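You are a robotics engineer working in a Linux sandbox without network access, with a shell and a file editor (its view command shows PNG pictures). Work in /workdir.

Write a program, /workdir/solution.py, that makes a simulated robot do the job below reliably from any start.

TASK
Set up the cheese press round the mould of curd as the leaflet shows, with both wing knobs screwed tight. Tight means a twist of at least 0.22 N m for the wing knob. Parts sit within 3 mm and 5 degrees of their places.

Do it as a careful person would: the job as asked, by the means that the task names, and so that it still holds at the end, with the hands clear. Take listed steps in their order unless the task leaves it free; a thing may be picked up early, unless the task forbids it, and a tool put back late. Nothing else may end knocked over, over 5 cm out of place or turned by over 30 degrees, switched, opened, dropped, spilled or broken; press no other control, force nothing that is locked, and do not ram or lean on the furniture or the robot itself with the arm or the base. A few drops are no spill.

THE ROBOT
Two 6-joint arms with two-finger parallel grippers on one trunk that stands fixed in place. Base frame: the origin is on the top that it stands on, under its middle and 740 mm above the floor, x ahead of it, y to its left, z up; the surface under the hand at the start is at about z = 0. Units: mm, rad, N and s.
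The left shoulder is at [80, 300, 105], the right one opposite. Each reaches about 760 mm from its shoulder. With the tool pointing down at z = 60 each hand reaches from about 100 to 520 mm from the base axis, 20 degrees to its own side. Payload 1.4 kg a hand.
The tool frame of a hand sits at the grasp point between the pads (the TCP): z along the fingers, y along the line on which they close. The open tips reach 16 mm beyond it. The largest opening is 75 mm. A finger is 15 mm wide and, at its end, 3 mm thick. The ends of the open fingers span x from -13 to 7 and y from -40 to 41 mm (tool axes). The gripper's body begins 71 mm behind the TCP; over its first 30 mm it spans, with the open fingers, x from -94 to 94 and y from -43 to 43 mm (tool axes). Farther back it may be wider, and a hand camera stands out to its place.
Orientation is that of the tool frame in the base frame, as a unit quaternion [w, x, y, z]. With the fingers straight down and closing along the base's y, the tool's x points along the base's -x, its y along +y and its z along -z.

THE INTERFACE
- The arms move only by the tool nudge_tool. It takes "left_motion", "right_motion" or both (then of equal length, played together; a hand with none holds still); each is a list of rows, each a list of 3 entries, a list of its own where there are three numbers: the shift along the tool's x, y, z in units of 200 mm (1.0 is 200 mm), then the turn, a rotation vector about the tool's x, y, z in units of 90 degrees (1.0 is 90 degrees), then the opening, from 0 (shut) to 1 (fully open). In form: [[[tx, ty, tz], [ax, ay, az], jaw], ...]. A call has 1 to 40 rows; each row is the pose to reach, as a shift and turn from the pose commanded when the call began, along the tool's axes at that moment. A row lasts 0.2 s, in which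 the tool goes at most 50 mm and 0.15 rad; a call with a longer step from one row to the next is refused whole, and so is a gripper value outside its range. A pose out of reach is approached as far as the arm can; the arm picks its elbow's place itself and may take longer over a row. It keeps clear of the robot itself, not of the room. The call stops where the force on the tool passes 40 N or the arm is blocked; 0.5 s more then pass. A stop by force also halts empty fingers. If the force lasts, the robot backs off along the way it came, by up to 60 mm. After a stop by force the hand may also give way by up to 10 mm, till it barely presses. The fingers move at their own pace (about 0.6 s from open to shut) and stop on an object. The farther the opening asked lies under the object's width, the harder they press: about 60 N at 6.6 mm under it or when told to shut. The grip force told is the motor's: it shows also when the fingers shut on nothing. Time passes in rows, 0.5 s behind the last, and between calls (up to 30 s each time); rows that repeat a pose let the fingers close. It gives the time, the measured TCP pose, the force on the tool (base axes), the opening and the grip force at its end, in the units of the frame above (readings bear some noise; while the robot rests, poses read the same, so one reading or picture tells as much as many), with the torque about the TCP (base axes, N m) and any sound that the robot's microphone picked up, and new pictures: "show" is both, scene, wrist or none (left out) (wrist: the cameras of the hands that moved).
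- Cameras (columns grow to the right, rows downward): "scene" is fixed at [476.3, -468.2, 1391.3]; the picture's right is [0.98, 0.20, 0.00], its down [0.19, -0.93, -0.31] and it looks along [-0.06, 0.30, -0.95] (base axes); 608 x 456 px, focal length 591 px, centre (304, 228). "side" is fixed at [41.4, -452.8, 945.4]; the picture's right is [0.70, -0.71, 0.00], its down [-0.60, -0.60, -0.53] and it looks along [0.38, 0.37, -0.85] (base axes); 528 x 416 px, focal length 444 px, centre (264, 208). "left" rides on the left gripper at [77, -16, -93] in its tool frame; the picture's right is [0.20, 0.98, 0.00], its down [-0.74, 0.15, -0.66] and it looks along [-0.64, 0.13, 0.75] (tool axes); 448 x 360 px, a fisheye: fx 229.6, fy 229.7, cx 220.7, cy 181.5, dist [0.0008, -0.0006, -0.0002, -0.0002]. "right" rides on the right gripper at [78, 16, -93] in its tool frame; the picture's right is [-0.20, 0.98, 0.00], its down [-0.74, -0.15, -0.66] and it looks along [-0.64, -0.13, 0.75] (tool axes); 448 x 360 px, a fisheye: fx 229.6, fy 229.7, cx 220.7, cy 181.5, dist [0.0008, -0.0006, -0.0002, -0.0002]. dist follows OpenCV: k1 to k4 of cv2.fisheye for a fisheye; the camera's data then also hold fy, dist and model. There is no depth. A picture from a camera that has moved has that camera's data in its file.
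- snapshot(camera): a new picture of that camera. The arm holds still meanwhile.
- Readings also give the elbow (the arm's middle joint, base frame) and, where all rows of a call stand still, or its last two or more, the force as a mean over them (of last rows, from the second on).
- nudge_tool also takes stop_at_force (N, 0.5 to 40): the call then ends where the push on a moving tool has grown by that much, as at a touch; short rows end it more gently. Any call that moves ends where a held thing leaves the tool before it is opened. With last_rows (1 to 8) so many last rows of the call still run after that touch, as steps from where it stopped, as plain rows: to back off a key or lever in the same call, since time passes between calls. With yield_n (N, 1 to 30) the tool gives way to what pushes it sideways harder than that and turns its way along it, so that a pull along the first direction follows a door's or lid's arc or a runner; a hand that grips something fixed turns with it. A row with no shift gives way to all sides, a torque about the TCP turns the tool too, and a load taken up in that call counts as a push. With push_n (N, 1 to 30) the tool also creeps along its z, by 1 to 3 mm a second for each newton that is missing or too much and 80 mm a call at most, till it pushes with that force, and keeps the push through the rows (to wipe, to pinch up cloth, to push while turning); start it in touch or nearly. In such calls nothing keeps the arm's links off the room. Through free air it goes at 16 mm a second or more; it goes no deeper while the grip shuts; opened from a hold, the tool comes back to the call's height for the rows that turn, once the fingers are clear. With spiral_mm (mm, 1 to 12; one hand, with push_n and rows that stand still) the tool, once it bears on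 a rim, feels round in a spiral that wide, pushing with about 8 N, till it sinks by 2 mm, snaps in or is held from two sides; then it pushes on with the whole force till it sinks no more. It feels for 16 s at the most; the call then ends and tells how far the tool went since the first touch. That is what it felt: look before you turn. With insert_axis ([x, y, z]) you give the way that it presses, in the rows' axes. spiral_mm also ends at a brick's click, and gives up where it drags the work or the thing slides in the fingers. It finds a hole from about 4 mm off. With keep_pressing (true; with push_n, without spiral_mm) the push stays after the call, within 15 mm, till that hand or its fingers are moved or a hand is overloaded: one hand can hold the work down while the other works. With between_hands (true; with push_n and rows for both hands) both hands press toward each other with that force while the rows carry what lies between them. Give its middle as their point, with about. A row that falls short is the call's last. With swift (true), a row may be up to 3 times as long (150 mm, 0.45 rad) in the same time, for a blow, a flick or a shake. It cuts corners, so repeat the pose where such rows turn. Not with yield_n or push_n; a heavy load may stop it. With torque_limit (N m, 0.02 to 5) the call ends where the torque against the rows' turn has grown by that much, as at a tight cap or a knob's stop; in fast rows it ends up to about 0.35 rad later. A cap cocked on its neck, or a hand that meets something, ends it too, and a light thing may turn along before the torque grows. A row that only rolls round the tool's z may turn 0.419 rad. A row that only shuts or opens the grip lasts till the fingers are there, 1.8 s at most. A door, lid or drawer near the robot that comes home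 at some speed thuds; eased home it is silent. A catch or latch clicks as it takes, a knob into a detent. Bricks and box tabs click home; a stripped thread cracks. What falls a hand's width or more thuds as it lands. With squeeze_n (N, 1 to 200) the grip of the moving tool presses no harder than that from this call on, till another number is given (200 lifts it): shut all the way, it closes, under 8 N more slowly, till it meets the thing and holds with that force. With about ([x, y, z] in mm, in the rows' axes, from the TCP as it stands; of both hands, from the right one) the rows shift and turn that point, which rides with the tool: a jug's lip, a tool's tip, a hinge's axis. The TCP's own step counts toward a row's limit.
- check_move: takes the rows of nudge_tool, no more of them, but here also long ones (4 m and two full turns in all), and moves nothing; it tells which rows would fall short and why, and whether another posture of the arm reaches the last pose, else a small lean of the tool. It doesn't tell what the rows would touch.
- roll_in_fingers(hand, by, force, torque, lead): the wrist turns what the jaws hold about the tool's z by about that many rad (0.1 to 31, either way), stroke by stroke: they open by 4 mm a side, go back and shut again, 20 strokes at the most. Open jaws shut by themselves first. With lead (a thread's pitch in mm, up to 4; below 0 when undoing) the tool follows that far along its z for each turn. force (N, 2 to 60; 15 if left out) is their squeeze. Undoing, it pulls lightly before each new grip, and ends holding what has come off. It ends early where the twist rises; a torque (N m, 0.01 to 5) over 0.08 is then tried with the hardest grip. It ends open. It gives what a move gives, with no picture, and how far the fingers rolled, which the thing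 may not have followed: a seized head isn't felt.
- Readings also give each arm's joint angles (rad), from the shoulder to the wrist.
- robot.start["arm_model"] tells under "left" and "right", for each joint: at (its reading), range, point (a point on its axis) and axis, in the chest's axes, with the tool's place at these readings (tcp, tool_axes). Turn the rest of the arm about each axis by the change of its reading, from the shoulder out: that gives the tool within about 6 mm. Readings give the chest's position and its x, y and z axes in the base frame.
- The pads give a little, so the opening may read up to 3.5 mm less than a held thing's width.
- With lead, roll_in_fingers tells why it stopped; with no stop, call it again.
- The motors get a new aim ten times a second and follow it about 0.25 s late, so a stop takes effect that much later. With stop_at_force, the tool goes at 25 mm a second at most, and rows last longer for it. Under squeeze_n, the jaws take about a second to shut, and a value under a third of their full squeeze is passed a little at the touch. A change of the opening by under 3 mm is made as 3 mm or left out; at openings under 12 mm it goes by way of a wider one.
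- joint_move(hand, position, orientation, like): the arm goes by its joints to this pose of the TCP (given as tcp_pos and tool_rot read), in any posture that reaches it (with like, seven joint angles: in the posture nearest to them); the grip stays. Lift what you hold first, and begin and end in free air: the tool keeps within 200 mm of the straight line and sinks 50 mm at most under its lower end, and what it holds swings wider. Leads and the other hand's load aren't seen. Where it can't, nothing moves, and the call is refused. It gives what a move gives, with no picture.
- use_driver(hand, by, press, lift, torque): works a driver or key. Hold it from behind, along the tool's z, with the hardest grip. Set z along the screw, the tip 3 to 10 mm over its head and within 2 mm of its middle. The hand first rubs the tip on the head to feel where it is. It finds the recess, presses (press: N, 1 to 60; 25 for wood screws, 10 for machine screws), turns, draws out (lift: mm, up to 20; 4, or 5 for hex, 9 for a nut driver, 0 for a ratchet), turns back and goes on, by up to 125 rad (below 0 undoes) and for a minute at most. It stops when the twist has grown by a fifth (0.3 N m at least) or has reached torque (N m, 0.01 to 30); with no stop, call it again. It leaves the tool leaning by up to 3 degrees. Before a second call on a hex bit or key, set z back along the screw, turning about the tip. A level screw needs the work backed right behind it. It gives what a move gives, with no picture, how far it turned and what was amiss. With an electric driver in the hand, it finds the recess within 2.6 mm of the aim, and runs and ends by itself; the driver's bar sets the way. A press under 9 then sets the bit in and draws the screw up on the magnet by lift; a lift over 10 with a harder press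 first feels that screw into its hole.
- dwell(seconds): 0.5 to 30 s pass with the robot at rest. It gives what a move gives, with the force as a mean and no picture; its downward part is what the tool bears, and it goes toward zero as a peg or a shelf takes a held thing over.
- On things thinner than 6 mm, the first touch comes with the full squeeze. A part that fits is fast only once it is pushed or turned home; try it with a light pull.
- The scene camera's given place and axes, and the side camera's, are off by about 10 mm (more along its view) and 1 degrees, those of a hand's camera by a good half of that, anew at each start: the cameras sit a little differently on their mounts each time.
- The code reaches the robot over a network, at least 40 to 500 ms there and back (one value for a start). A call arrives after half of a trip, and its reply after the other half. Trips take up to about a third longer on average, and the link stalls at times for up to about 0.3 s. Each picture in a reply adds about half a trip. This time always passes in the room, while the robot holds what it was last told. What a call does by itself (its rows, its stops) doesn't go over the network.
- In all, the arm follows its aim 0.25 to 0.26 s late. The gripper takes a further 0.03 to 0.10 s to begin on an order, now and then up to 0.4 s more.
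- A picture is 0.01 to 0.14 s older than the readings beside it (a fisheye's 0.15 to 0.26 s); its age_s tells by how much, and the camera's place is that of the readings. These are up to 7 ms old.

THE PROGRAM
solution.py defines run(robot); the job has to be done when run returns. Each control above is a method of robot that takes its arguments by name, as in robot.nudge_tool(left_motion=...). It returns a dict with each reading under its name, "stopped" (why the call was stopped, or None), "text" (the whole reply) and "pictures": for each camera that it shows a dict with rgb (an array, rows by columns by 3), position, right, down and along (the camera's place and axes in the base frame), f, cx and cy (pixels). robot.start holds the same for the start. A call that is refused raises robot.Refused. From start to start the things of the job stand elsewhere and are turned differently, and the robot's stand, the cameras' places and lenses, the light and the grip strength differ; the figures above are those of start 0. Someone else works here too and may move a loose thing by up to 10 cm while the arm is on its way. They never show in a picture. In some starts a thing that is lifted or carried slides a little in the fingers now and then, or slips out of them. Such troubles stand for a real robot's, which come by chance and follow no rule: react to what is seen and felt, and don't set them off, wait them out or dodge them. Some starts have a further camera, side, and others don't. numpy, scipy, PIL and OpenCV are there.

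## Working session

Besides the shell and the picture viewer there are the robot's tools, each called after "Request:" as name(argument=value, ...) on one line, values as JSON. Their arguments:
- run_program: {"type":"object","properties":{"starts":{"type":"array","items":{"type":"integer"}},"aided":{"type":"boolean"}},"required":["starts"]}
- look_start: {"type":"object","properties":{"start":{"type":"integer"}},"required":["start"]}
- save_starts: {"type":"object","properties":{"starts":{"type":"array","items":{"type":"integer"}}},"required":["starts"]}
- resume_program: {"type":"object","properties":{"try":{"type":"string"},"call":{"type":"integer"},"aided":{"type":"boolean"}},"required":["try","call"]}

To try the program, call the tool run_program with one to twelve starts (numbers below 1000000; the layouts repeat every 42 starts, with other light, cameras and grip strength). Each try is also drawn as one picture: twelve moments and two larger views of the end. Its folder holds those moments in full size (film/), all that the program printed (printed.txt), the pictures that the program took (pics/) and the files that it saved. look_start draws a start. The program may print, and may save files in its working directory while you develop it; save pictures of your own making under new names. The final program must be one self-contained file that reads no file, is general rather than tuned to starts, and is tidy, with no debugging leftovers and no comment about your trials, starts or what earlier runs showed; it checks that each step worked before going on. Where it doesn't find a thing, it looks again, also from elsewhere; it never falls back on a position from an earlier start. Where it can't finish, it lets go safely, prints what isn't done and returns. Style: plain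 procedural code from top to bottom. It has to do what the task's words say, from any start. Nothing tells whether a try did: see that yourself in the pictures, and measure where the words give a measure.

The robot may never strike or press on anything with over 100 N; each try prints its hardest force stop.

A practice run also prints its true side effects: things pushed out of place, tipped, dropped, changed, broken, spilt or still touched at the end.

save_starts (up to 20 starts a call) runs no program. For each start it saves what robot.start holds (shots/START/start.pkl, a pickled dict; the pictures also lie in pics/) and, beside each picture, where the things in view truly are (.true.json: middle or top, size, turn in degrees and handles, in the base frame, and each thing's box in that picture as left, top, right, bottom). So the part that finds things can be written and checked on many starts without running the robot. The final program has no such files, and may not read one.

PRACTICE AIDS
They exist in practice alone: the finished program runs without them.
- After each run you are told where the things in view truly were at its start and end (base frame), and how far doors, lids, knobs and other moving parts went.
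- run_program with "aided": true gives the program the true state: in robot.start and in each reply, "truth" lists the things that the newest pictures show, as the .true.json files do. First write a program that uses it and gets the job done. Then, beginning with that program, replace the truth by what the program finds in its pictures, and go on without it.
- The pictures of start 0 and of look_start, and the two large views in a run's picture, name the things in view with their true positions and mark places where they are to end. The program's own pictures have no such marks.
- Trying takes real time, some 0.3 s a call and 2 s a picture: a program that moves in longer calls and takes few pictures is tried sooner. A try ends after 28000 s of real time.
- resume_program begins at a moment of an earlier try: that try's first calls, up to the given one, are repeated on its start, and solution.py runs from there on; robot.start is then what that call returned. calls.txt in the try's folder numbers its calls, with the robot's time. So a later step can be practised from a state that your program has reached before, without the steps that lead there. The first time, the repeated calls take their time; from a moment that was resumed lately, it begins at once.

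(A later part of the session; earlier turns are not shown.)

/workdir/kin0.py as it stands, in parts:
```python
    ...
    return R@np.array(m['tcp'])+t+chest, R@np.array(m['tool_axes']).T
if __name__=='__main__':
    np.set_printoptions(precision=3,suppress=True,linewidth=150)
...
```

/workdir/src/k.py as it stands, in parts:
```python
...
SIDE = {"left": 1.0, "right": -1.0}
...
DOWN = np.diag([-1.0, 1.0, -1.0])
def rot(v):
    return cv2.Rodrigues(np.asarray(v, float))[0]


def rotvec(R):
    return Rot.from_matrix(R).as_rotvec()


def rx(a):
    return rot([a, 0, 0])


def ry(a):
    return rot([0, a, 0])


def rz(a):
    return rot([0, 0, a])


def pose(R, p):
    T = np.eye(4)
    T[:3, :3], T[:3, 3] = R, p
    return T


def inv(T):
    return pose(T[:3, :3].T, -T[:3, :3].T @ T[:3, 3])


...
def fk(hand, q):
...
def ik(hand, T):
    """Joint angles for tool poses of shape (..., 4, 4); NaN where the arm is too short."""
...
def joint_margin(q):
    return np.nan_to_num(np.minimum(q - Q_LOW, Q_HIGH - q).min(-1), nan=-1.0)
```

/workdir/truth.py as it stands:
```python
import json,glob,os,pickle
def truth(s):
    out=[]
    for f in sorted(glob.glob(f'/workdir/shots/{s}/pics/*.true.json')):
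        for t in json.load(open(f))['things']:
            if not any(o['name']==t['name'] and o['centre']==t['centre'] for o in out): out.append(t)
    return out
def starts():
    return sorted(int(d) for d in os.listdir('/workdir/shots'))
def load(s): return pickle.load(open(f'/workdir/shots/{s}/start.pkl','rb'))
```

```bash
cd /workdir; cat > src/dev0.py <<'E'
import pickle, os, time
np.set_printoptions(precision=2, suppress=True, linewidth=160)
LOG = []
class Dev:
    def __init__(s, robot):
        s.robot = robot; s.last = robot.start
        s.cmd = {h: s.read(h) for h in SIDE}
        s.jaw = {h: 1.0 for h in SIDE}
        s.pics = []
    def read(s, h, r=None):
        r = r or s.last
        w, x, y, z = r[h + "_tool_rot"]
        return pose(Rot.from_quat([x, y, z, w]).as_matrix(), r[h + "_tcp_pos"])
    def q(s, h):
        return np.delete(s.last[h + "_joint angles"], 2)
    def rows(s, h, poses, jaw, step=40., turn=0.13):
        T0 = s.cmd[h]; out = []; A = T0
        for B in poses:
            d = B[:3, 3] - A[:3, 3]; w = rotvec(A[:3, :3].T @ B[:3, :3])
            n = int(max(1, np.ceil(np.linalg.norm(d) / step), np.ceil(np.linalg.norm(w) / turn)))
            for k in range(1, n + 1):
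                out.append(pose(A[:3, :3] @ rot(w * k / n), A[:3, 3] + d * k / n))
            A = B
        return out
    def move(s, h, poses, jaw=None, step=40., turn=0.13, hold=0, **kw):
        if isinstance(poses, np.ndarray): poses = [poses]
        if jaw is not None: s.jaw[h] = jaw
        P = s.rows(h, poses, jaw, step, turn); P += [P[-1]] * hold
        while P:
            part, P = P[:40], P[40:]
            I = inv(s.cmd[h])
            rows = [[((I @ T)[:3, 3] / 200).tolist(), (rotvec((I @ T)[:3, :3]) / (np.pi / 2)).tolist(), s.jaw[h]] for T in part]
            s.last = s.robot.nudge_tool(**{h + "_motion": rows}, **kw)
            s.cmd[h] = part[-1]
            if s.last["stopped"]:
                print("STOPPED", s.last["stopped"]); break
        return s.last
    def jmove(s, h, T, **kw):
        q0, q1 = ik(h, s.cmd[h]), ik(h, T)
        assert joint_margin(q1) > 0, q1
        n = int(np.abs(q1 - q0).max() / 0.06) + 1
        return s.move(h, [fk(h, q0 + (q1 - q0) * k / n) for k in range(1, n + 1)], **kw)
    def err(s, h):
        M = s.read(h)
        return M[:3, 3] - s.cmd[h][:3, 3], np.degrees(s.q(h) - ik(h, s.cmd[h]))
    def snap(s, cam, tag=""):
        r = s.robot.snapshot(camera=cam); s.last = {**s.last, **r}
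        s.pics.append(dict(cam=cam, tag=tag, pic=r["pictures"][cam], reading={k: v for k, v in r.items() if k != "pictures"}, cmd={h: s.cmd[h].copy() for h in SIDE}))
        return r["pictures"][cam]
    def save(s):
        pickle.dump(s.pics, open("pics.pkl", "wb"))

CAM = {"left": pose(np.array([[0.20, 0.98, 0.0], [-0.74, 0.15, -0.66], [-0.64, 0.13, 0.75]]).T, [77, -16, -93]),
       "right": pose(np.array([[-0.20, 0.98, 0.0], [-0.74, -0.15, -0.66], [-0.64, -0.13, 0.75]]).T, [78, 16, -93])}
def tool(p, az=0., tilt=0., roll=0.):
    return pose(rz(np.radians(az)) @ ry(-np.radians(tilt)) @ rz(np.radians(roll)) @ DOWN, p)
E
cat > src/e1.py <<'E'
def run(robot):
    d = Dev(robot)
    print(os.getcwd(), [m for m in dir(robot) if not m.startswith('_')])
    r = robot.nudge_tool(left_motion=[[[0,0,0],[0,0,0],1.0]]*2, right_motion=[[[0,0,0],[0,0,0],1.0]]*2)
    print(r["text"]); print(r.keys())
    r = robot.check_move(left_motion=[[[0,0,0],[0,0,0],1.0],[[-5,0,0],[0,0,0],1.0]])
    print(r)
    h = "right"
    r = d.move(h, tool([380,-290,200],0,20)); print(r["text"]); print(d.err(h))
    # leaflet views: camera looks along x, a little down
    for i,(p,az,tilt) in enumerate([([420,-290,230],0,15),([480,-200,230],0,15),([540,-160,290],0,45),([540,-280,290],0,45),([540,-400,290],0,45),([530,-400,190],0,30),([530,-280,190],0,30),([530,-160,190],0,30),([500,-160,120],0,20),([500,-280,120],0,20),([500,-400,120],0,20)]):
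        T = tool(p,az,tilt)
        print(i, joint_margin(ik(h,T)))
        if joint_margin(ik(h,T))<0.0: continue
        d.move(h,T); print(d.err(h), d.last[h+"_contact_force"])
        d.snap(h)
    d.move(h, tool([350,-400,150],0,10))
    d.snap("scene"); d.snap("side")
    d.save()
E
cat src/k.py src/dev0.py src/e1.py > solution.py
```

```text
(no output)
```

Request:
run_program(starts=[0])

```text
start 0: the program ran to its end; ended at 23 s after 22 calls; force stops 0; side effects: none; picture: runs/005_start0/film.png
truly, at the start (base frame, mm): cheese press base middle [564.0, 102.0, 112.0], turned -7.0 degrees; whey dish middle [233.0, 284.0, 11.0], turned 85.0 degrees; curd mould middle [305.0, -216.0, 36.0], turned -74.0 degrees; follower disc middle [420.0, -175.0, 23.0], turned -90.0 degrees; pusher block middle [483.0, -45.0, 13.0], turned 150.0 degrees; wooden pressing bar middle [153.0, -46.0, 10.0], turned -73.0 degrees; gauge pin middle [450.0, 258.0, 53.0], turned -82.0 degrees; press spring middle [570.0, 246.0, 19.0], turned -157.0 degrees; press spring middle [323.0, 464.0, 19.0], turned 0.0 degrees; metal cross bar middle [298.0, 50.0, 19.0], turned -90.0 degrees; nylon washer middle [374.0, 399.0, 23.0], turned -82.0 degrees; nylon washer middle [381.0, 349.0, 23.0], turned -82.0 degrees; wing knob middle [238.0, -358.0, 10.0], turned 123.0 degrees; wing knob middle [391.0, -51.0, 10.0], turned 167.0 degrees; peg board middle [412.0, 329.0, 18.0], turned -82.0 degrees; leaflet middle [662.0, -279.0, 133.0], turned -86.0 degrees
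truly, at the end (base frame, mm): cheese press base middle [564.0, 102.0, 112.0], turned -7.0 degrees; whey dish middle [233.0, 284.0, 11.0], turned 85.0 degrees; curd mould middle [305.0, -216.0, 36.0], turned -74.0 degrees; follower disc middle [420.0, -175.0, 23.0], turned -90.0 degrees; pusher block middle [483.0, -45.0, 13.0], turned 150.0 degrees; wooden pressing bar middle [153.0, -46.0, 10.0], turned -73.0 degrees; gauge pin middle [450.0, 258.0, 53.0], turned -82.0 degrees; press spring middle [570.0, 246.0, 19.0], turned -157.0 degrees; press spring middle [323.0, 464.0, 19.0], turned 0.0 degrees; metal cross bar middle [298.0, 50.0, 19.0], turned -90.0 degrees; nylon washer middle [374.0, 399.0, 23.0], turned -82.0 degrees; nylon washer middle [381.0, 349.0, 23.0], turned -82.0 degrees; wing knob middle [238.0, -358.0, 10.0], turned 123.0 degrees; wing knob middle [391.0, -51.0, 10.0], turned 167.0 degrees; peg board middle [412.0, 329.0, 18.0], turned -82.0 degrees; bar rest middle [265.0, 50.0, 7.0], turned -90.0 degrees
, 'right_contact_force', 'right_mean force', 'right_torque', 'right_finger_gap', 'right_grip_force', 'right_joint angles', 'right_elbow', "left joints allow a turn about the tool's z of", "right joints allow a turn about the tool's z of", 'chest position', 'chest axes', 'pictures'])
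{'stopped': None, 'text': 'left hand would fall short: row 2 (row 2: joint 4 at its end (1 is at the shoulder); short by 942.0 mm and 0.0 rad; no clear posture reaches the last pose from here)', 'left hand would fall short': 'row 2 (row 2: joint 4 at its end (1 is at the shoulder); short by 942.0 mm and 0.0 rad; no clear posture reaches the last pose from here)', 'pictures': {}}
clock: 3.0
left_tcp_pos: [397.8, 292.2, 113.6]
left_tool_rot: [-0.004, -0.003, 1.0, -0.009]
left_contact_force: [0.4, -0.8, 0.2]
left_torque: [0.02, -0.02, 0.02]
left_finger_gap: 75.0
left_grip_force: 0.0
left_joint angles: [0.012, 0.438, 0.0, 1.337, 1.375, 1.553, 0.017]
left_elbow: [192.0, 298.1, 343.9]
right_tcp_pos: [377.8, -289.1, 203.7]
right_tool_rot: [0.167, -0.005, 0.986, 0.007]
right_contact_force: [1.6, -1.8, 2.4]
right_torque: [0.0, 0.04, 0.01]
right_finger_gap: 75.0
right_grip_force: 0.0
right_joint angles: [0.03, 0.077, 0.0, 1.424, 1.306, 1.567, 0.021]
right_elbow: [100.0, -298.9, 368.0]
right joints allow a turn about the tool's z of: [2.094, -2.094]
chest position: [-0.1, 0.1, 104.7]
chest axes: [[1.0, 0.0, 0.0], [0.0, 1.0, 0.0], [0.0, 0.0, 1.0]]
(array([-2.2,  0.9,  3.7]), array([-0.16,  0.56, -1.61,  1.86, -0.86, -0.56]))
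0 -0.05134117367129121
1 -1.0
2 -1.0
3 0.3490130994210192
(array([-4.8, -2.7,  2. ]), array([-0.5 , -0.35, -0.21,  1.03, -0.84, -0.68])) [-2.3, 0.6, -1.4]
4 0.2558673886557947
(array([ 0.4, -4. ,  7.8]), array([ 0.17, -1.39,  1.47, -2.01,  2.25,  1.59])) [-2.1, 0.3, -3.4]
5 0.32398453474144917
(array([-6.2, -1.5,  9.2]), array([-0.74, -1.4 ,  0.34,  0.69, -1.03,  0.75])) [-0.2, -0.1, 1.3]
6 0.37869246082445795
(array([ -2.2,   5.4, -10.2]), array([ 0.23,  0.87,  0.67,  0.33, -1.62, -1.65])) [3.0, 1.0, 1.8]
7 0.25649337917605886
(array([2.1, 3.4, 5. ]), array([-0.13, -1.45,  1.87, -2.38, -1.71, -1.72])) [-3.5, -1.1, -2.4]
8 0.370118061417285
(array([ -1.5,  -3.8, -12.8]), array([-0.04,  1.78, -0.28,  0.98,  0.85, -0.83])) [3.8, 0.7, 0.9]
9 0.4520688789935503
(array([-1.5, -1.4, -9.5]), array([ 0.22,  1.43, -0.28,  0.63,  1.5 ,  2.05])) [2.9, -1.1, 0.6]
10 0.4130093605401981
(array([ 0.4, -2.7,  9.5]), array([ 0.08, -1.88,  1.07, -1.37,  1.47,  2.06])) [-3.1, 0.6, -0.9]
```

```bash
cd /workdir; ls runs/005_start0 runs/005_start0/pics; head -c 1500 runs/005_start0/printed.txt; cat runs/005_start0/calls.txt | cut -c1-200 | head -8; cat > mont.py <<'E'
import sys,cv2,numpy as np,glob
def mont(ims,cols,out,s=1.0):
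    ims=[cv2.resize(i,None,fx=s,fy=s,interpolation=cv2.INTER_CUBIC if s>1 else cv2.INTER_AREA) if s!=1 else i for i in ims]
    H=max(i.shape[0] for i in ims); W=max(i.shape[1] for i in ims)
    rows=(len(ims)+cols-1)//cols
    M=np.zeros((rows*H,cols*W,3),np.uint8)
    for k,i in enumerate(ims): M[k//cols*H:k//cols*H+i.shape[0],k%cols*W:k%cols*W+i.shape[1]]=i
    cv2.imwrite(out,M)
if __name__=='__main__':
    # mont.py out cols scale files...
    ims=[]
    for f in sys.argv[4:]:
        i=cv2.imread(f)
        if 'left' in f or 'right' in f: i=i[::-1,::-1].copy()
        cv2.putText(i,f.split('/')[-1][:-4],(2,12),0,0.4,(0,255,255),1); ims.append(i)
    mont(ims,int(sys.argv[2]),sys.argv[1],float(sys.argv[3]))
E
python3 mont.py v/a.png 4 1 runs/005_start0/pics/*right.png
```

```text
runs/005_start0:
calls.txt
film
film.png
pics
pics.pkl
printed.txt
solution.py

runs/005_start0/pics:
000_left.json
000_left.png
000_right.json
000_right.png
000_scene.json
000_scene.png
000_side.json
000_side.png
005_right.json
005_right.png
008_right.json
008_right.png
010_right.json
010_right.png
013_right.json
013_right.png
015_right.json
015_right.png
017_right.json
017_right.png
020_right.json
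020_right.png
022_right.json
022_right.png
024_scene.json
024_scene.png
025_side.json
025_side.png
/workdir/runs/005_start0 ['Refused', 'start']
clock: 1.1
left_tcp_pos: [397.8, 292.2, 113.6]
left_tool_rot: [-0.004, -0.003, 1.0, -0.009]
left_contact_force: [0.1, 0.0, 0.1]
left_mean force: [-0.14, -0.22, 0.13]
left_torque: [-0.01, 0.03, -0.02]
left_finger_gap: 75.0
left_grip_force: 0.1
left_joint angles: [0.012, 0.438, 0.0, 1.337, 1.375, 1.553, 0.017]
left_elbow: [192.0, 298.1, 343.9]
right_tcp_pos: [398.5, -292.3, 121.3]
right_tool_rot: [-0.009, 0.003, 1.0, 0.008]
right_contact_force: [0.6, -0.5, 0.5]
right_mean force: [-0.27, 0.27, 0.0]
right_torque: [0.0, 0.03, 0.02]
right_finger_gap: 75.0
right_grip_force: 0.0
right_joint angles: [0.012, 0.452, 0.0, 1.286, 1.421, 1.553, 0.017]
right_elbow: [195.0, -298.0, 343.1]
left joints allow a turn about the tool's z of: [2.094, -2.094]
right joints allow a turn about the tool's z of: [2.094, -2.094]
chest position: [-0.1, 0.1, 104.7]
chest axes: [[1.0, 0.0, 0.0], [0.0, 1.0, 0.0], [0.0, 0.0, 1.0]]
dict_keys(['stopped', 'text', 'clock', 'left_tcp_pos', 'left_tool_rot', 'left_contact_force', 'left_mean force', 'left_torque', 'left_finger_gap', 'left_grip_force', 'left_joint angles', 'left_elbow', 'right_tcp_pos', 'right_tool_rot', 'right_contact_force', 'right_mean force', 'right_torque', 'right_finger_gap', 'right_grip_force', 'right_joint angles', 'right_elbow', "left joints allow a turn about the tool's z of", "right joints allow a turn about the tool's z of", 'chest position', 'chest axes', 'pictures'])
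{'stopped': None, 'text': 1 1.1 s nudge_tool
2 1.5 s check_move
3 3.0 s nudge_tool
4 4.9 s nudge_tool
5 5.3 s snapshot
6 7.0 s nudge_tool
7 7.4 s snapshot
8 9.1 s nudge_tool
```

View /workdir/v/a.png

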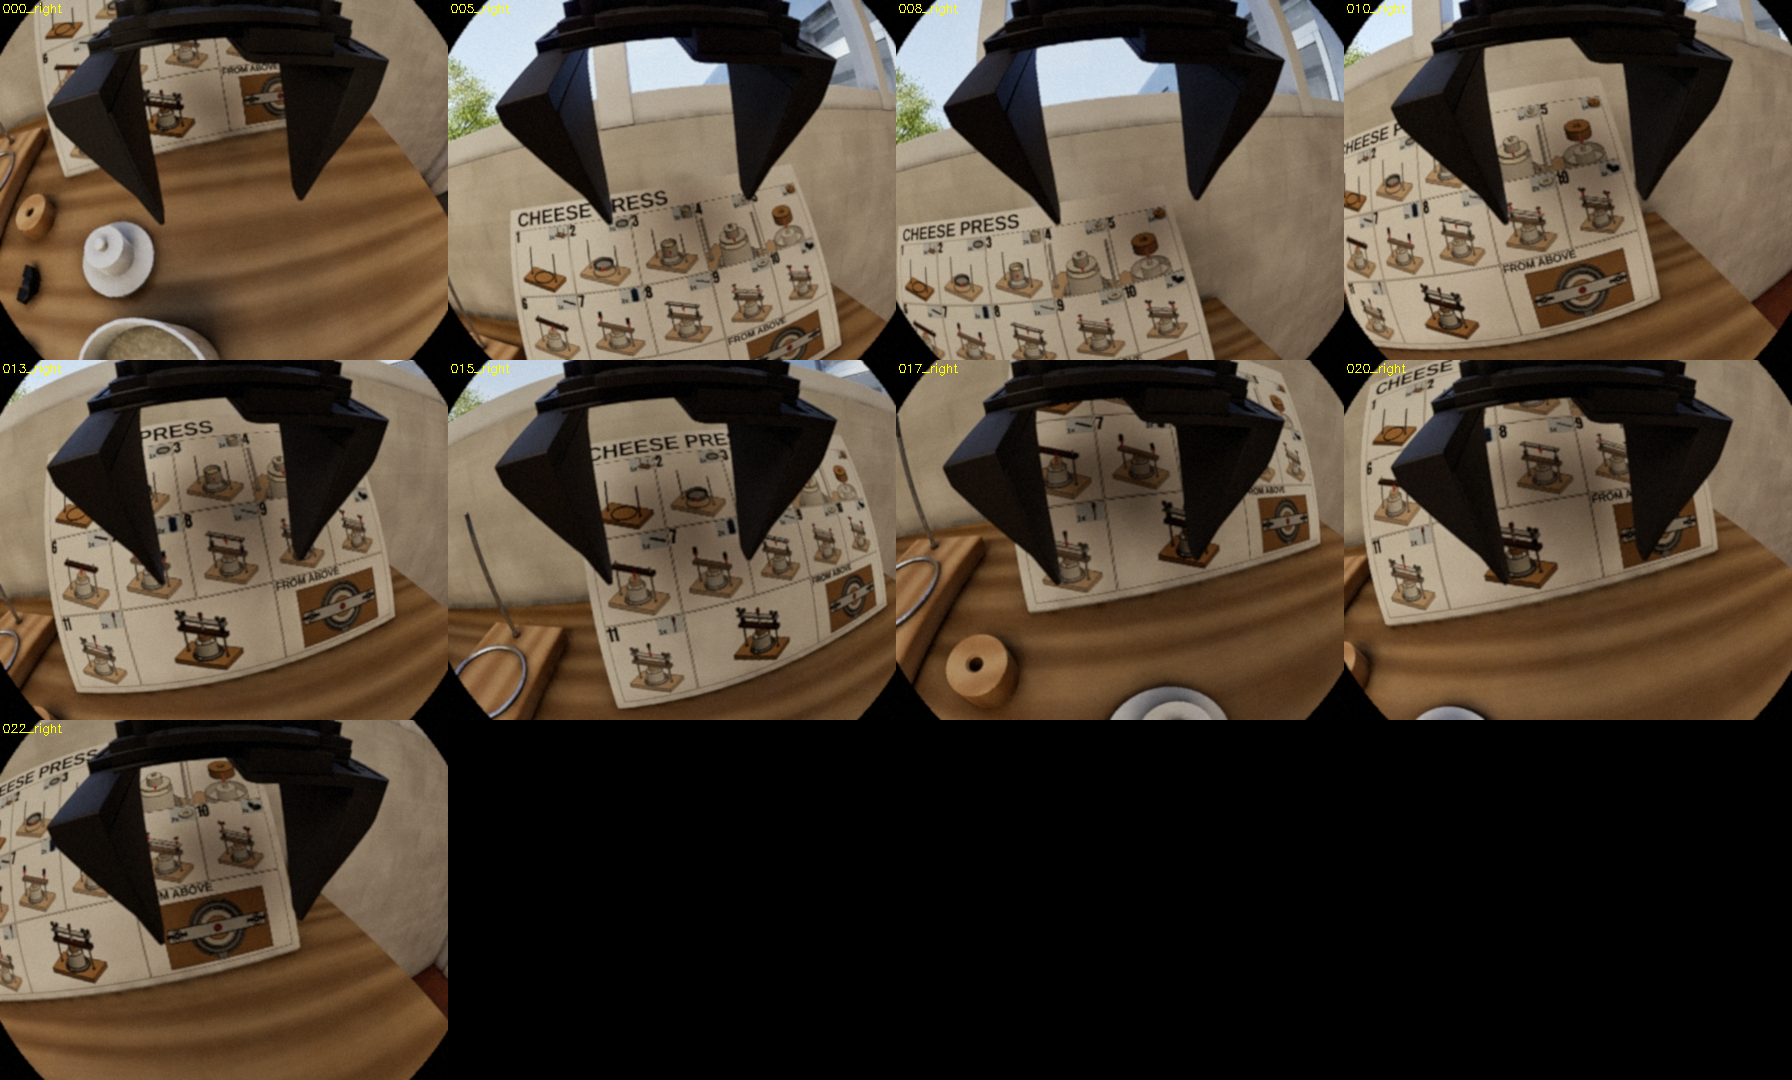

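```bash
cd /workdir; python3 - <<'E'
import cv2,numpy as np
from mont import mont
def c(f,x0,y0,x1,y1,s):
    i=cv2.imread(f)[::-1,::-1][y0:y1,x0:x1]; i=cv2.resize(i,None,fx=s,fy=s,interpolation=cv2.INTER_CUBIC)
    return np.clip(i*1.6,0,255).astype(np.uint8)
p='runs/005_start0/pics/'
mont([c(p+'022_right.png',150,150,300,270,5),c(p+'013_right.png',150,225,300,345,5),c(p+'015_right.png',140,85,290,205,5),c(p+'010_right.png',140,90,290,210,5)],2,'v/a.png')
E
```

```text
(no output)
```

View /workdir/v/a.png

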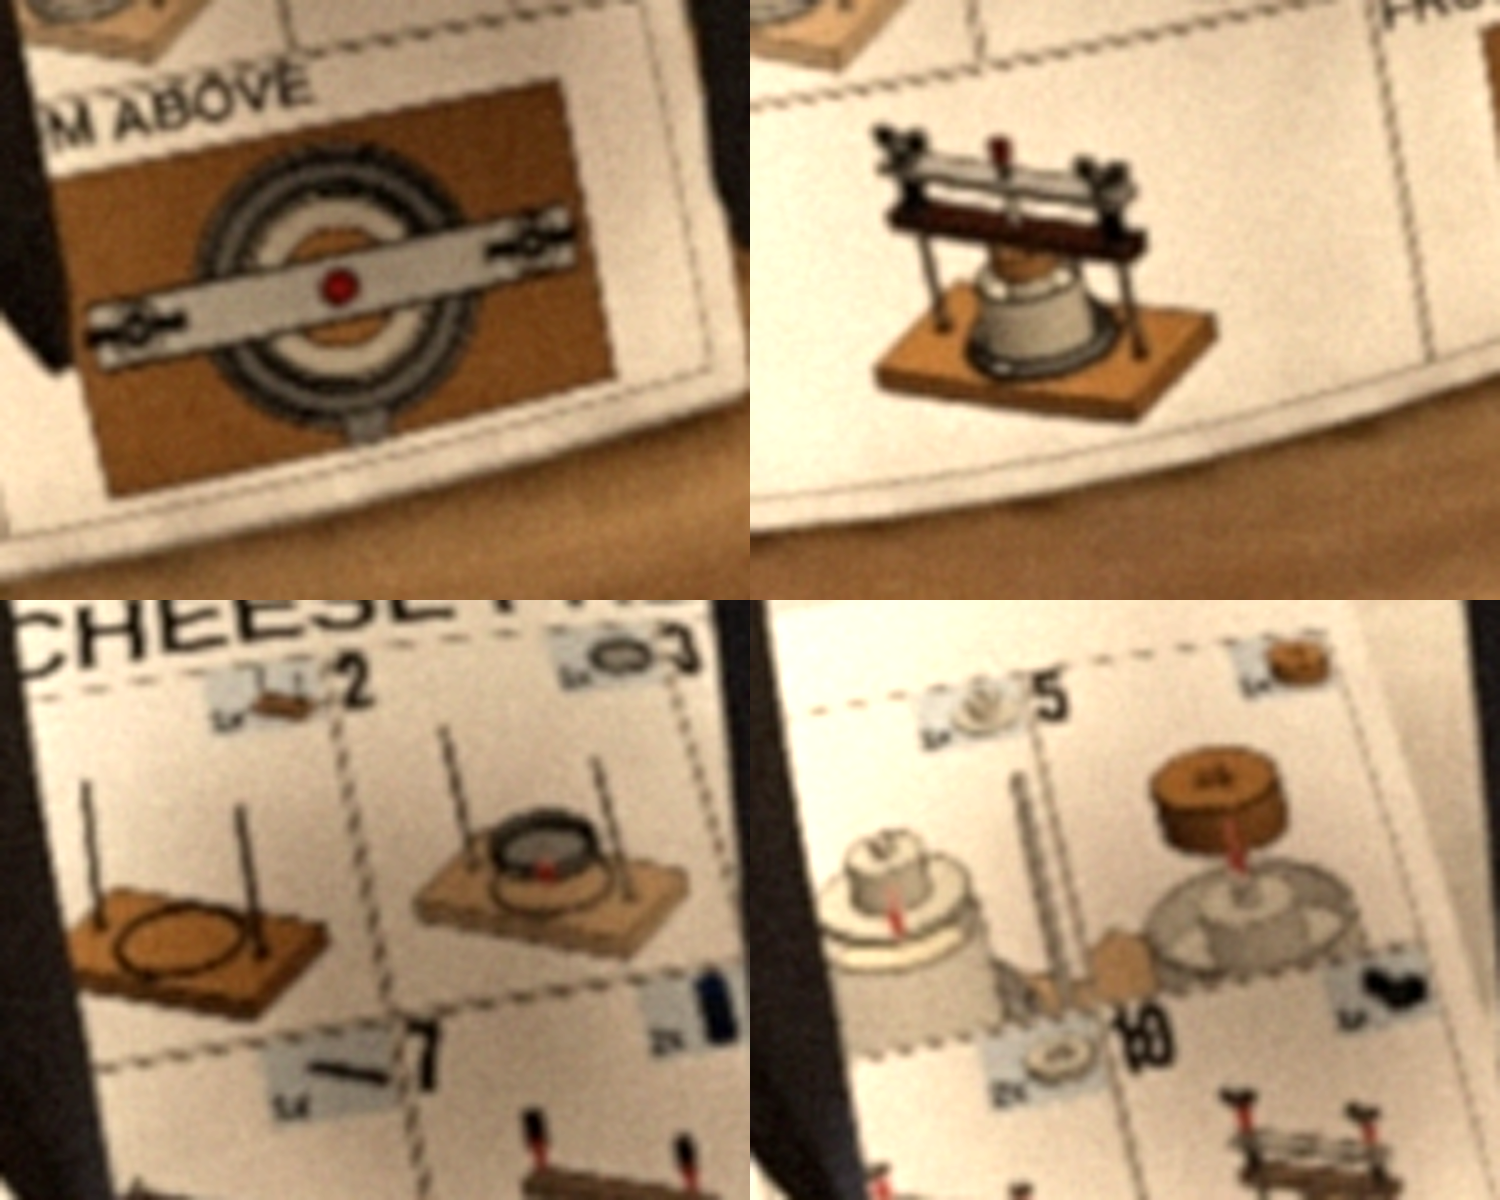

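```bash
cd /workdir; cat >> src/dev0.py <<'E'

def view_pose(h, target, dist, az, el, below=20., zmin=60., rolls=(0, 15, -15, 30, -30, 50, -50, 70, -70, 90, -90)):
    """camera `dist` from target, looking along azimuth az, el degrees below level; target `below` deg off the axis away from the fingers"""
    a, e = np.radians(az), np.radians(el)
    ray = np.array([np.cos(a) * np.cos(e), np.sin(a) * np.cos(e), -np.sin(e)])
    side = np.array([-np.sin(a), np.cos(a), 0]); up = np.cross(ray, side)
    best = None
    for ro in rolls:
        R = rot(ray * np.radians(ro)) @ np.array([side, up, ray]).T @ rx(-np.radians(below))
        U, _, V = np.linalg.svd(CAM[h][:3, :3]); C = pose(U @ V, CAM[h][:3, 3])
        T = pose(R, np.array(target) - ray * dist) @ inv(C)
        if joint_margin(ik(h, T)) > 0.05 and T[2, 3] > zmin: return T
E
cat > src/e2.py <<'E'
def run(robot):
    d = Dev(robot)
    things = {}
    for t in robot.start["truth"]: things.setdefault(t["name"], []).append(np.array(t["centre"]))
    def go(h, T, tag):
        if T is None: print("no pose", tag); return
        A = d.cmd[h].copy(); A[2, 3] = max(A[2, 3], 150)
        B = T.copy(); B[2, 3] = max(B[2, 3], 150)
        if joint_margin(ik(h, A)) > 0: d.move(h, A)
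        if joint_margin(ik(h, B)) > 0: d.jmove(h, B)
        d.move(h, T); d.snap(h, tag); print(len(d.pics), tag, T[:3, 3], d.err(h)[0])
    def look(h, p, dist, el, tag, daz=0, below=20, zmin=45):
        az = np.degrees(np.arctan2(p[1] - 300 * SIDE[h], p[0] - 60)) + daz
        go(h, view_pose(h, p, dist, az, el, below, zmin), tag)
    # right hand
    h = "right"
    k = things["wing knob"][0]; k = min(things["wing knob"], key=lambda p: np.linalg.norm(p - [403, -303, 0]))
    look(h, k, 110, 85, "knob"); look(h, k, 110, 60, "knob", -40); look(h, k, 110, 55, "knob", 50); 
    look(h, things["follower disc"][0], 150, 60, "follower"); look(h, things["follower disc"][0], 130, 80, "follower"); 
    look(h, things["follower disc"][0], 190, 35, "follower", -30, 10)
    go(h, tool([300, -200, 160], 30, 10), "")
    look(h, things["curd mould"][0], 190, 70, "mould", 0, 20, 120)
    go(h, tool([330, -250, 160], 10, 10), "")
    h = "left"
    look(h, things["whey dish"][0], 170, 80, "dish"); look(h, things["whey dish"][0], 170, 55, "dish", -30)
    look(h, things["nylon washer"][0], 120, 70, "washer", 0, 25, 70)
    look(h, things["gauge pin"][0], 150, 45, "pin", 0, 20, 120)
    look(h, things["gauge pin"][0], 140, 70, "pin", 0, 20, 130)
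    go(h, tool([330, 330, 160], 10, 10), "")
    look(h, things["metal cross bar"][0] - [30, 0, 0], 200, 75, "bars", 30)
    look(h, things["metal cross bar"][0] - [30, 0, 0], 220, 50, "bars", 0)
    go(h, tool([330, 250, 200], -10, 20), "base")
    go(h, tool([400, 230, 290], -10, 35), "base")
    go(h, tool([480, 200, 290], -10, 45), "base")
    go(h, tool([300, 250, 230], -10, 25), "base")
    # gripper seen by the other hand
    d.jmove("left", tool([330, 60, 200], -45, 20))
    go("right", tool([250, -70, 230], 55, 45), "gripper")
    d.jmove("left", tool([330, 60, 200], -45, 20, 90)); d.snap("right", "gripper")
    d.jmove("left", tool([330, 60, 200], -45, 20, -90)); d.snap("right", "gripper")
    d.jmove("left", tool([330, 60, 200], -45, 20, 45), jaw=0.0); d.snap("right", "gripper"); d.snap("left", "shut")
    d.snap("scene"); d.snap("side")
    d.save()
E
cat src/k.py src/dev0.py src/e2.py > solution.py
python3 - <<'E'
import sys; sys.path.insert(0,'/workdir')
from truth import *
import cv2,numpy as np
for s in starts():
    d=load(s); o=[]
    for h in ['left','right']:
        g=cv2.cvtColor(d['pictures'][h]['rgb'],cv2.COLOR_RGB2GRAY).astype(float)
        gx=np.abs(np.diff(g,axis=1))[150:260,100:350]; 
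        o.append((round(np.sort(gx.max(1))[55]/np.percentile(g[100:200,170:280],50),2), int(np.median(g))))
    print(s,o,end='; ')
E
```

```text
0 [(np.float64(0.53), 96), (np.float64(0.41), 86)]; 1 [(np.float64(0.44), 175), (np.float64(0.59), 128)]; 2 [(np.float64(0.35), 111), (np.float64(0.65), 120)]; 3 [(np.float64(0.47), 91), (np.float64(0.39), 95)]; 4 [(np.float64(0.36), 123), (np.float64(0.54), 123)]; 5 [(np.float64(0.27), 94), (np.float64(0.67), 82)]; 6 [(np.float64(0.43), 107), (np.float64(0.96), 106)]; 7 [(np.float64(0.37), 122), (np.float64(0.61), 117)]; 8 [(np.float64(0.4), 126), (np.float64(0.52), 129)]; 9 [(np.float64(0.49), 113), (np.float64(0.38), 103)]; 10 [(np.float64(0.31), 140), (np.float64(0.57), 114)]; 11 [(np.float64(0.31), 115), (np.float64(0.63), 114)]; 12 [(np.float64(0.55), 113), (np.float64(0.38), 103)]; 13 [(np.float64(0.47), 122), (np.float64(0.56), 122)]; 14 [(np.float64(0.5), 141), (np.float64(0.97), 125)]; 15 [(np.float64(0.57), 105), (np.float64(0.73), 98)]; 16 [(np.float64(0.48), 136), (np.float64(0.66), 109)]; 17 [(np.float64(0.44), 87), (np.float64(0.64), 91)]; 19 [(np.float64(0.62), 125), (np.float64(0.62), 87)]; 21 [(np.float64(0.55), 135), (np.float64(0.52), 114)]; 22 [(np.float64(0.46), 94), (np.float64(0.47), 100)]; 23 [(np.float64(0.66), 92), (np.float64(0.6), 113)]; 24 [(np.float64(0.54), 123), (np.float64(0.97), 111)]; 25 [(np.float64(0.49), 108), (np.float64(0.44), 99)]; 26 [(np.float64(0.4), 106), (np.float64(0.77), 100)]; 27 [(np.float64(0.51), 117), (np.float64(0.76), 97)]; 28 [(np.float64(0.72), 104), (np.float64(0.94), 93)]; 29 [(np.float64(0.56), 113), (np.float64(0.52), 113)]; 30 [(np.float64(0.27), 129), (np.float64(0.45), 120)]; 32 [(np.float64(0.43), 121), (np.float64(0.54), 114)]; 33 [(np.float64(0.39), 141), (np.float64(0.63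), 116)]; 34 [(np.float64(0.38), 109), (np.float64(0.46), 106)]; 35 [(np.float64(0.54), 114), (np.float64(0.66), 104)]; 36 [(np.float64(0.41), 103), (np.float64(0.57), 100)]; 37 [(np.float64(0.42), 121), (np.float64(0.77), 121)]; 38 [(np.float64(0.38), 95), (np.float64(0.38), 94)]; 39 [(np.float64(0.59), 124), (np.float64(0.78), 105)]; 40 [(np.float64(0.44), 123), (np.float64(0.55), 135)]; 41 [(np.float64(0.58), 123), (np.float64(0.59), 104)]; 42 [(np.float64(0.42), 126), (np.float64(0.4), 117)]; 43 [(np.float64(0.44), 125), (np.float64(1.04), 103)]; 44 [(np.float64(0.26), 120), (np.float64(0.77), 113)]; 60 [(np.float64(0.5), 115), (np.float64(0.83), 84)]; 
```

Request:
run_program(starts=[4], aided=true)

```text
start 4: the program ran to its end; ended at 97 s after 66 calls; force stops 0; side effects: none; picture: runs/006_start4/film.png
truly, at the start (base frame, mm): cheese press base middle [549.0, 174.0, 112.0], turned 176.0 degrees; whey dish middle [269.0, 391.0, 11.0], turned -16.0 degrees; curd mould middle [108.0, -139.0, 36.0], turned 45.0 degrees; follower disc middle [377.0, -104.0, 23.0], turned 28.0 degrees; pusher block middle [441.0, 33.0, 13.0], turned 0.0 degrees; wooden pressing bar middle [248.0, 87.0, 24.0], turned -83.0 degrees; gauge pin middle [456.0, 354.0, 53.0], turned -90.0 degrees; press spring middle [395.0, 363.0, 29.0], turned -23.0 degrees; press spring middle [520.0, 436.0, 19.0], turned 107.0 degrees; metal cross bar middle [313.0, 94.0, 19.0], turned -83.0 degrees; nylon washer middle [399.0, 503.0, 23.0], turned -90.0 degrees; nylon washer middle [399.0, 453.0, 23.0], turned -90.0 degrees; wing knob middle [127.0, 30.0, 10.0], turned 57.0 degrees; wing knob middle [403.0, -303.0, 10.0], turned 147.0 degrees; leaflet middle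 [638.0, -222.0, 133.0], turned -84.0 degrees; peg board middle [427.0, 429.0, 18.0], turned -90.0 degrees
truly, at the end (base frame, mm): cheese press base middle [549.0, 174.0, 112.0], turned 176.0 degrees; whey dish middle [269.0, 391.0, 11.0], turned -16.0 degrees; curd mould middle [108.0, -139.0, 36.0], turned 45.0 degrees; follower disc middle [377.0, -104.0, 23.0], turned 28.0 degrees; pusher block middle [441.0, 33.0, 13.0], turned 0.0 degrees; wooden pressing bar middle [248.0, 87.0, 24.0], turned -83.0 degrees; gauge pin middle [456.0, 354.0, 53.0], turned -90.0 degrees; press spring middle [395.0, 363.0, 29.0], turned -23.0 degrees; press spring middle [520.0, 436.0, 19.0], turned 107.0 degrees; metal cross bar middle [313.0, 94.0, 19.0], turned -83.0 degrees; nylon washer middle [399.0, 503.0, 23.0], turned -90.0 degrees; nylon washer middle [399.0, 453.0, 23.0], turned -90.0 degrees; wing knob middle [127.0, 30.0, 10.0], turned 57.0 degrees; wing knob middle [403.0, -303.0, 10.0], turned 147.0 degrees; bar rest middle [280.0, 90.0, 7.0], turned -83.0 degrees; leaflet middle [638.0, -222.0, 133.0], turned -84.0 degrees
no pose knob
no pose knob
no pose knob
1 follower [392.41 -94.61  73.34] [-8.21 -2.39  0.06]
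no pose follower
2 follower [ 331.86 -105.48   79.21] [-5.66 -4.22  4.39]
3  [ 300. -200.  160.] [ 7.2  3.9 -1. ]
4 mould [ 111.78 -126.73  120.03] [-2.18 -3.67  2.77]
5  [ 330. -250.  160.] [-8.6 -2.  -1.5]
6 dish [296.14 403.16  72.01] [-3.84  3.34  4.99]
7 dish [270.2  391.18  78.87] [-10.5   -0.98   2.03]
no pose washer
no pose pin
no pose pin
8  [330. 330. 160.] [-1.9  0.1 -2.2]
9 bars [299.21  90.66 111.35] [ 1.89  3.64 -1.05]
10 bars [256.12 119.26 125.01] [-4.32  2.74 -1.01]
11 base [330. 250. 200.] [-1.4 -0.3 -2. ]
12 base [400. 230. 290.] [-0.7  1.4  1. ]
13 base [480. 200. 290.] [-8.8  2.9 -2.8]
14 base [300. 250. 230.] [ 7.2 -1.3  3. ]
15 gripper [250. -70. 230.] [ 1.2 -3.1  0.1]
```

```bash
cd /workdir; python3 mont.py v/a.png 4 1 $(ls runs/006_start4/pics/*t.png | grep -v 000_ )
```

```text
(no output)
```

View /workdir/v/a.png

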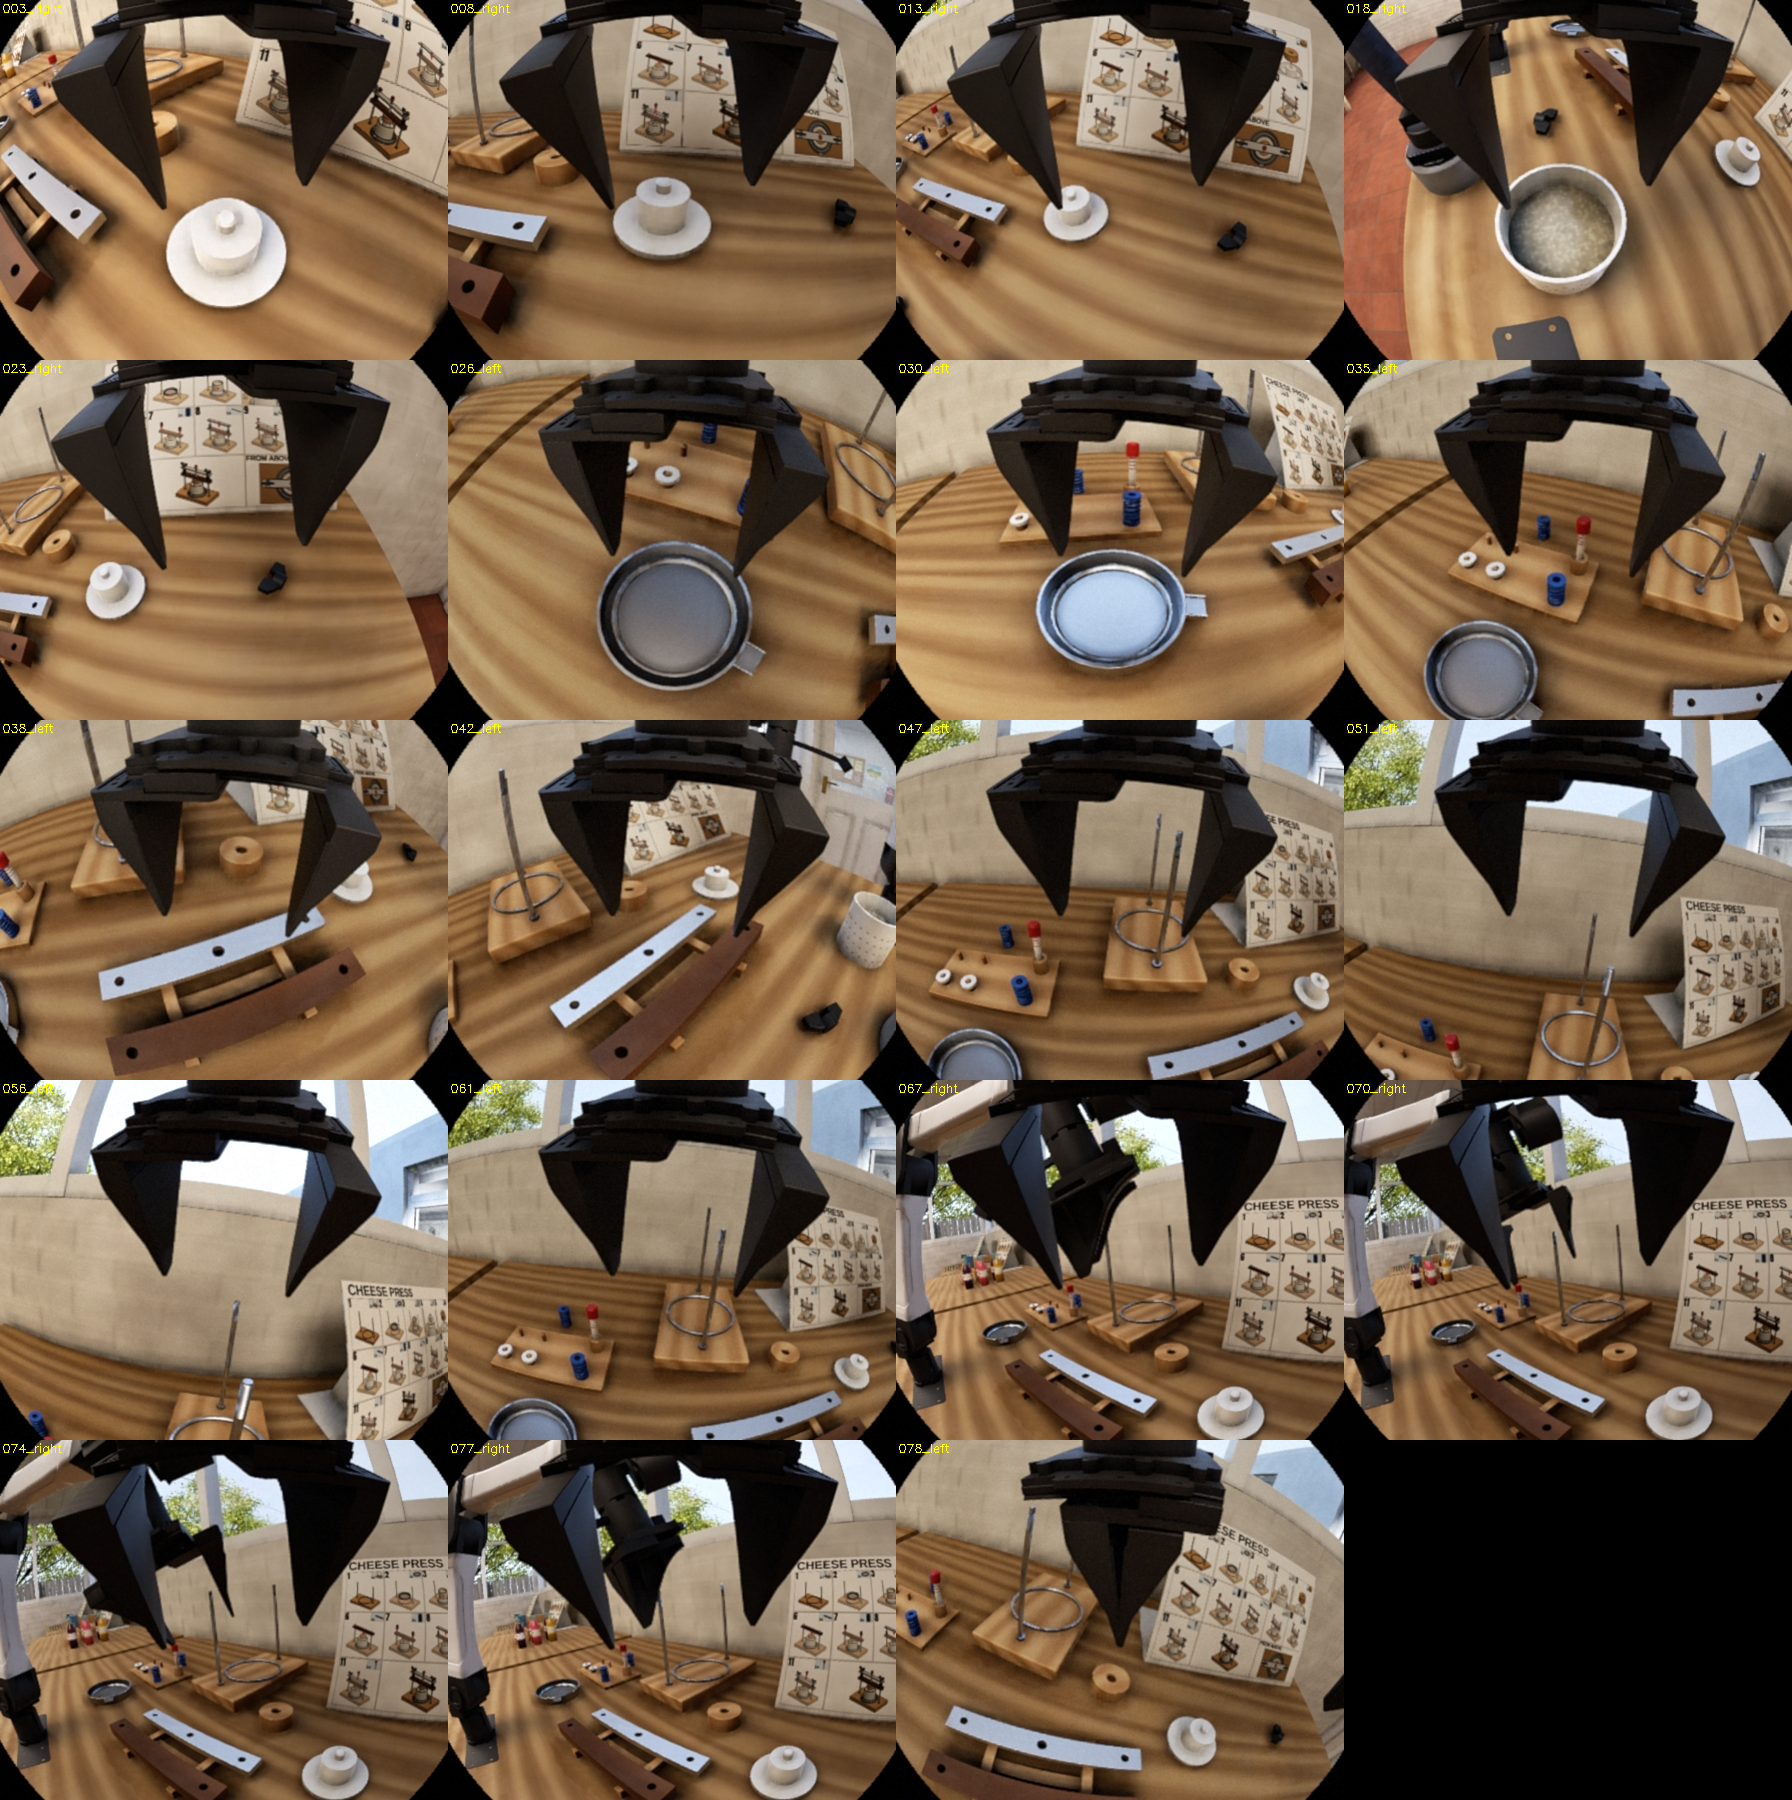

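```bash
cd /workdir
cat > src/e3.py <<'E'
def run(robot):
    d = Dev(robot); h = "right"
    t0 = time.time()
    log = []
    def rec(tag):
        r = d.last
        log.append((tag, ik(h, d.cmd[h]), d.q(h), np.r_[r[h + "_contact_force"], r[h + "_torque"]], d.read(h), d.cmd[h].copy(), r["clock"]))
    for T in [tool([400, -250, 200], 10, 30), tool([520, 0, 260], 30, 55)]:
        d.move(h, tool([380, -250, 250], 10, 35))
        d.jmove(h, T); rec("go")
        q0 = ik(h, T)
        for a in list(np.arange(0.4, 4.1, 0.4)) + list(np.arange(3.6, -4.1, -0.4)) + list(np.arange(-3.6, 4.1, 0.4)):
            d.move(h, fk(h, q0 + np.radians(a) * np.array([.4, 1, -1, 1, 1, 1]))); rec("stair")
        d.last = robot.dwell(seconds=5); rec("dwell")
    d.jmove(h, tool([380, -250, 250], 10, 35))
    T = tool([300, -330, 80], 0, 0); d.jmove(h, T); rec("go")
    r = d.move(h, tool([300, -330, 0], 0, 0), jaw=0.0, stop_at_force=6); rec("touch"); print(r["text"])
    r = robot.dwell(seconds=1); d.last = r; rec("dwell"); print(r["text"])
    print(robot.check_move(right_motion=[[[0,0,-1.5],[0,0,0],0.0]])["text"])
    r = robot.nudge_tool(right_motion=[[[0,0,-0.2],[0,0,0],0.0]]); d.last = r; rec("up40")
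    r = robot.joint_move(hand=h, position=[300, -330, 80], orientation=[0, 0, 1, 0]); d.last = r; d.cmd[h] = tool([300, -330, 80]); rec("jm"); print(r["text"])
    r = robot.joint_move(hand=h, position=[300, -330, 80], orientation=[0, 0, 1, 0]); d.last = r; rec("jm2")
    for k in range(3):
        d.move(h, tool([340, -300, 120], 20, 0)); rec("a")
        d.move(h, tool([300, -330, 80], 0, 0)); rec("b")
        d.move(h, tool([260, -360, 50], -20, 0)); rec("c")
        d.move(h, tool([300, -330, 80], 0, 0)); rec("b")
    pickle.dump(log, open("log.pkl", "wb"))
    print("real", time.time() - t0)
E
cat src/k.py src/dev0.py src/e3.py > solution.py
```

```text
(no output)
```

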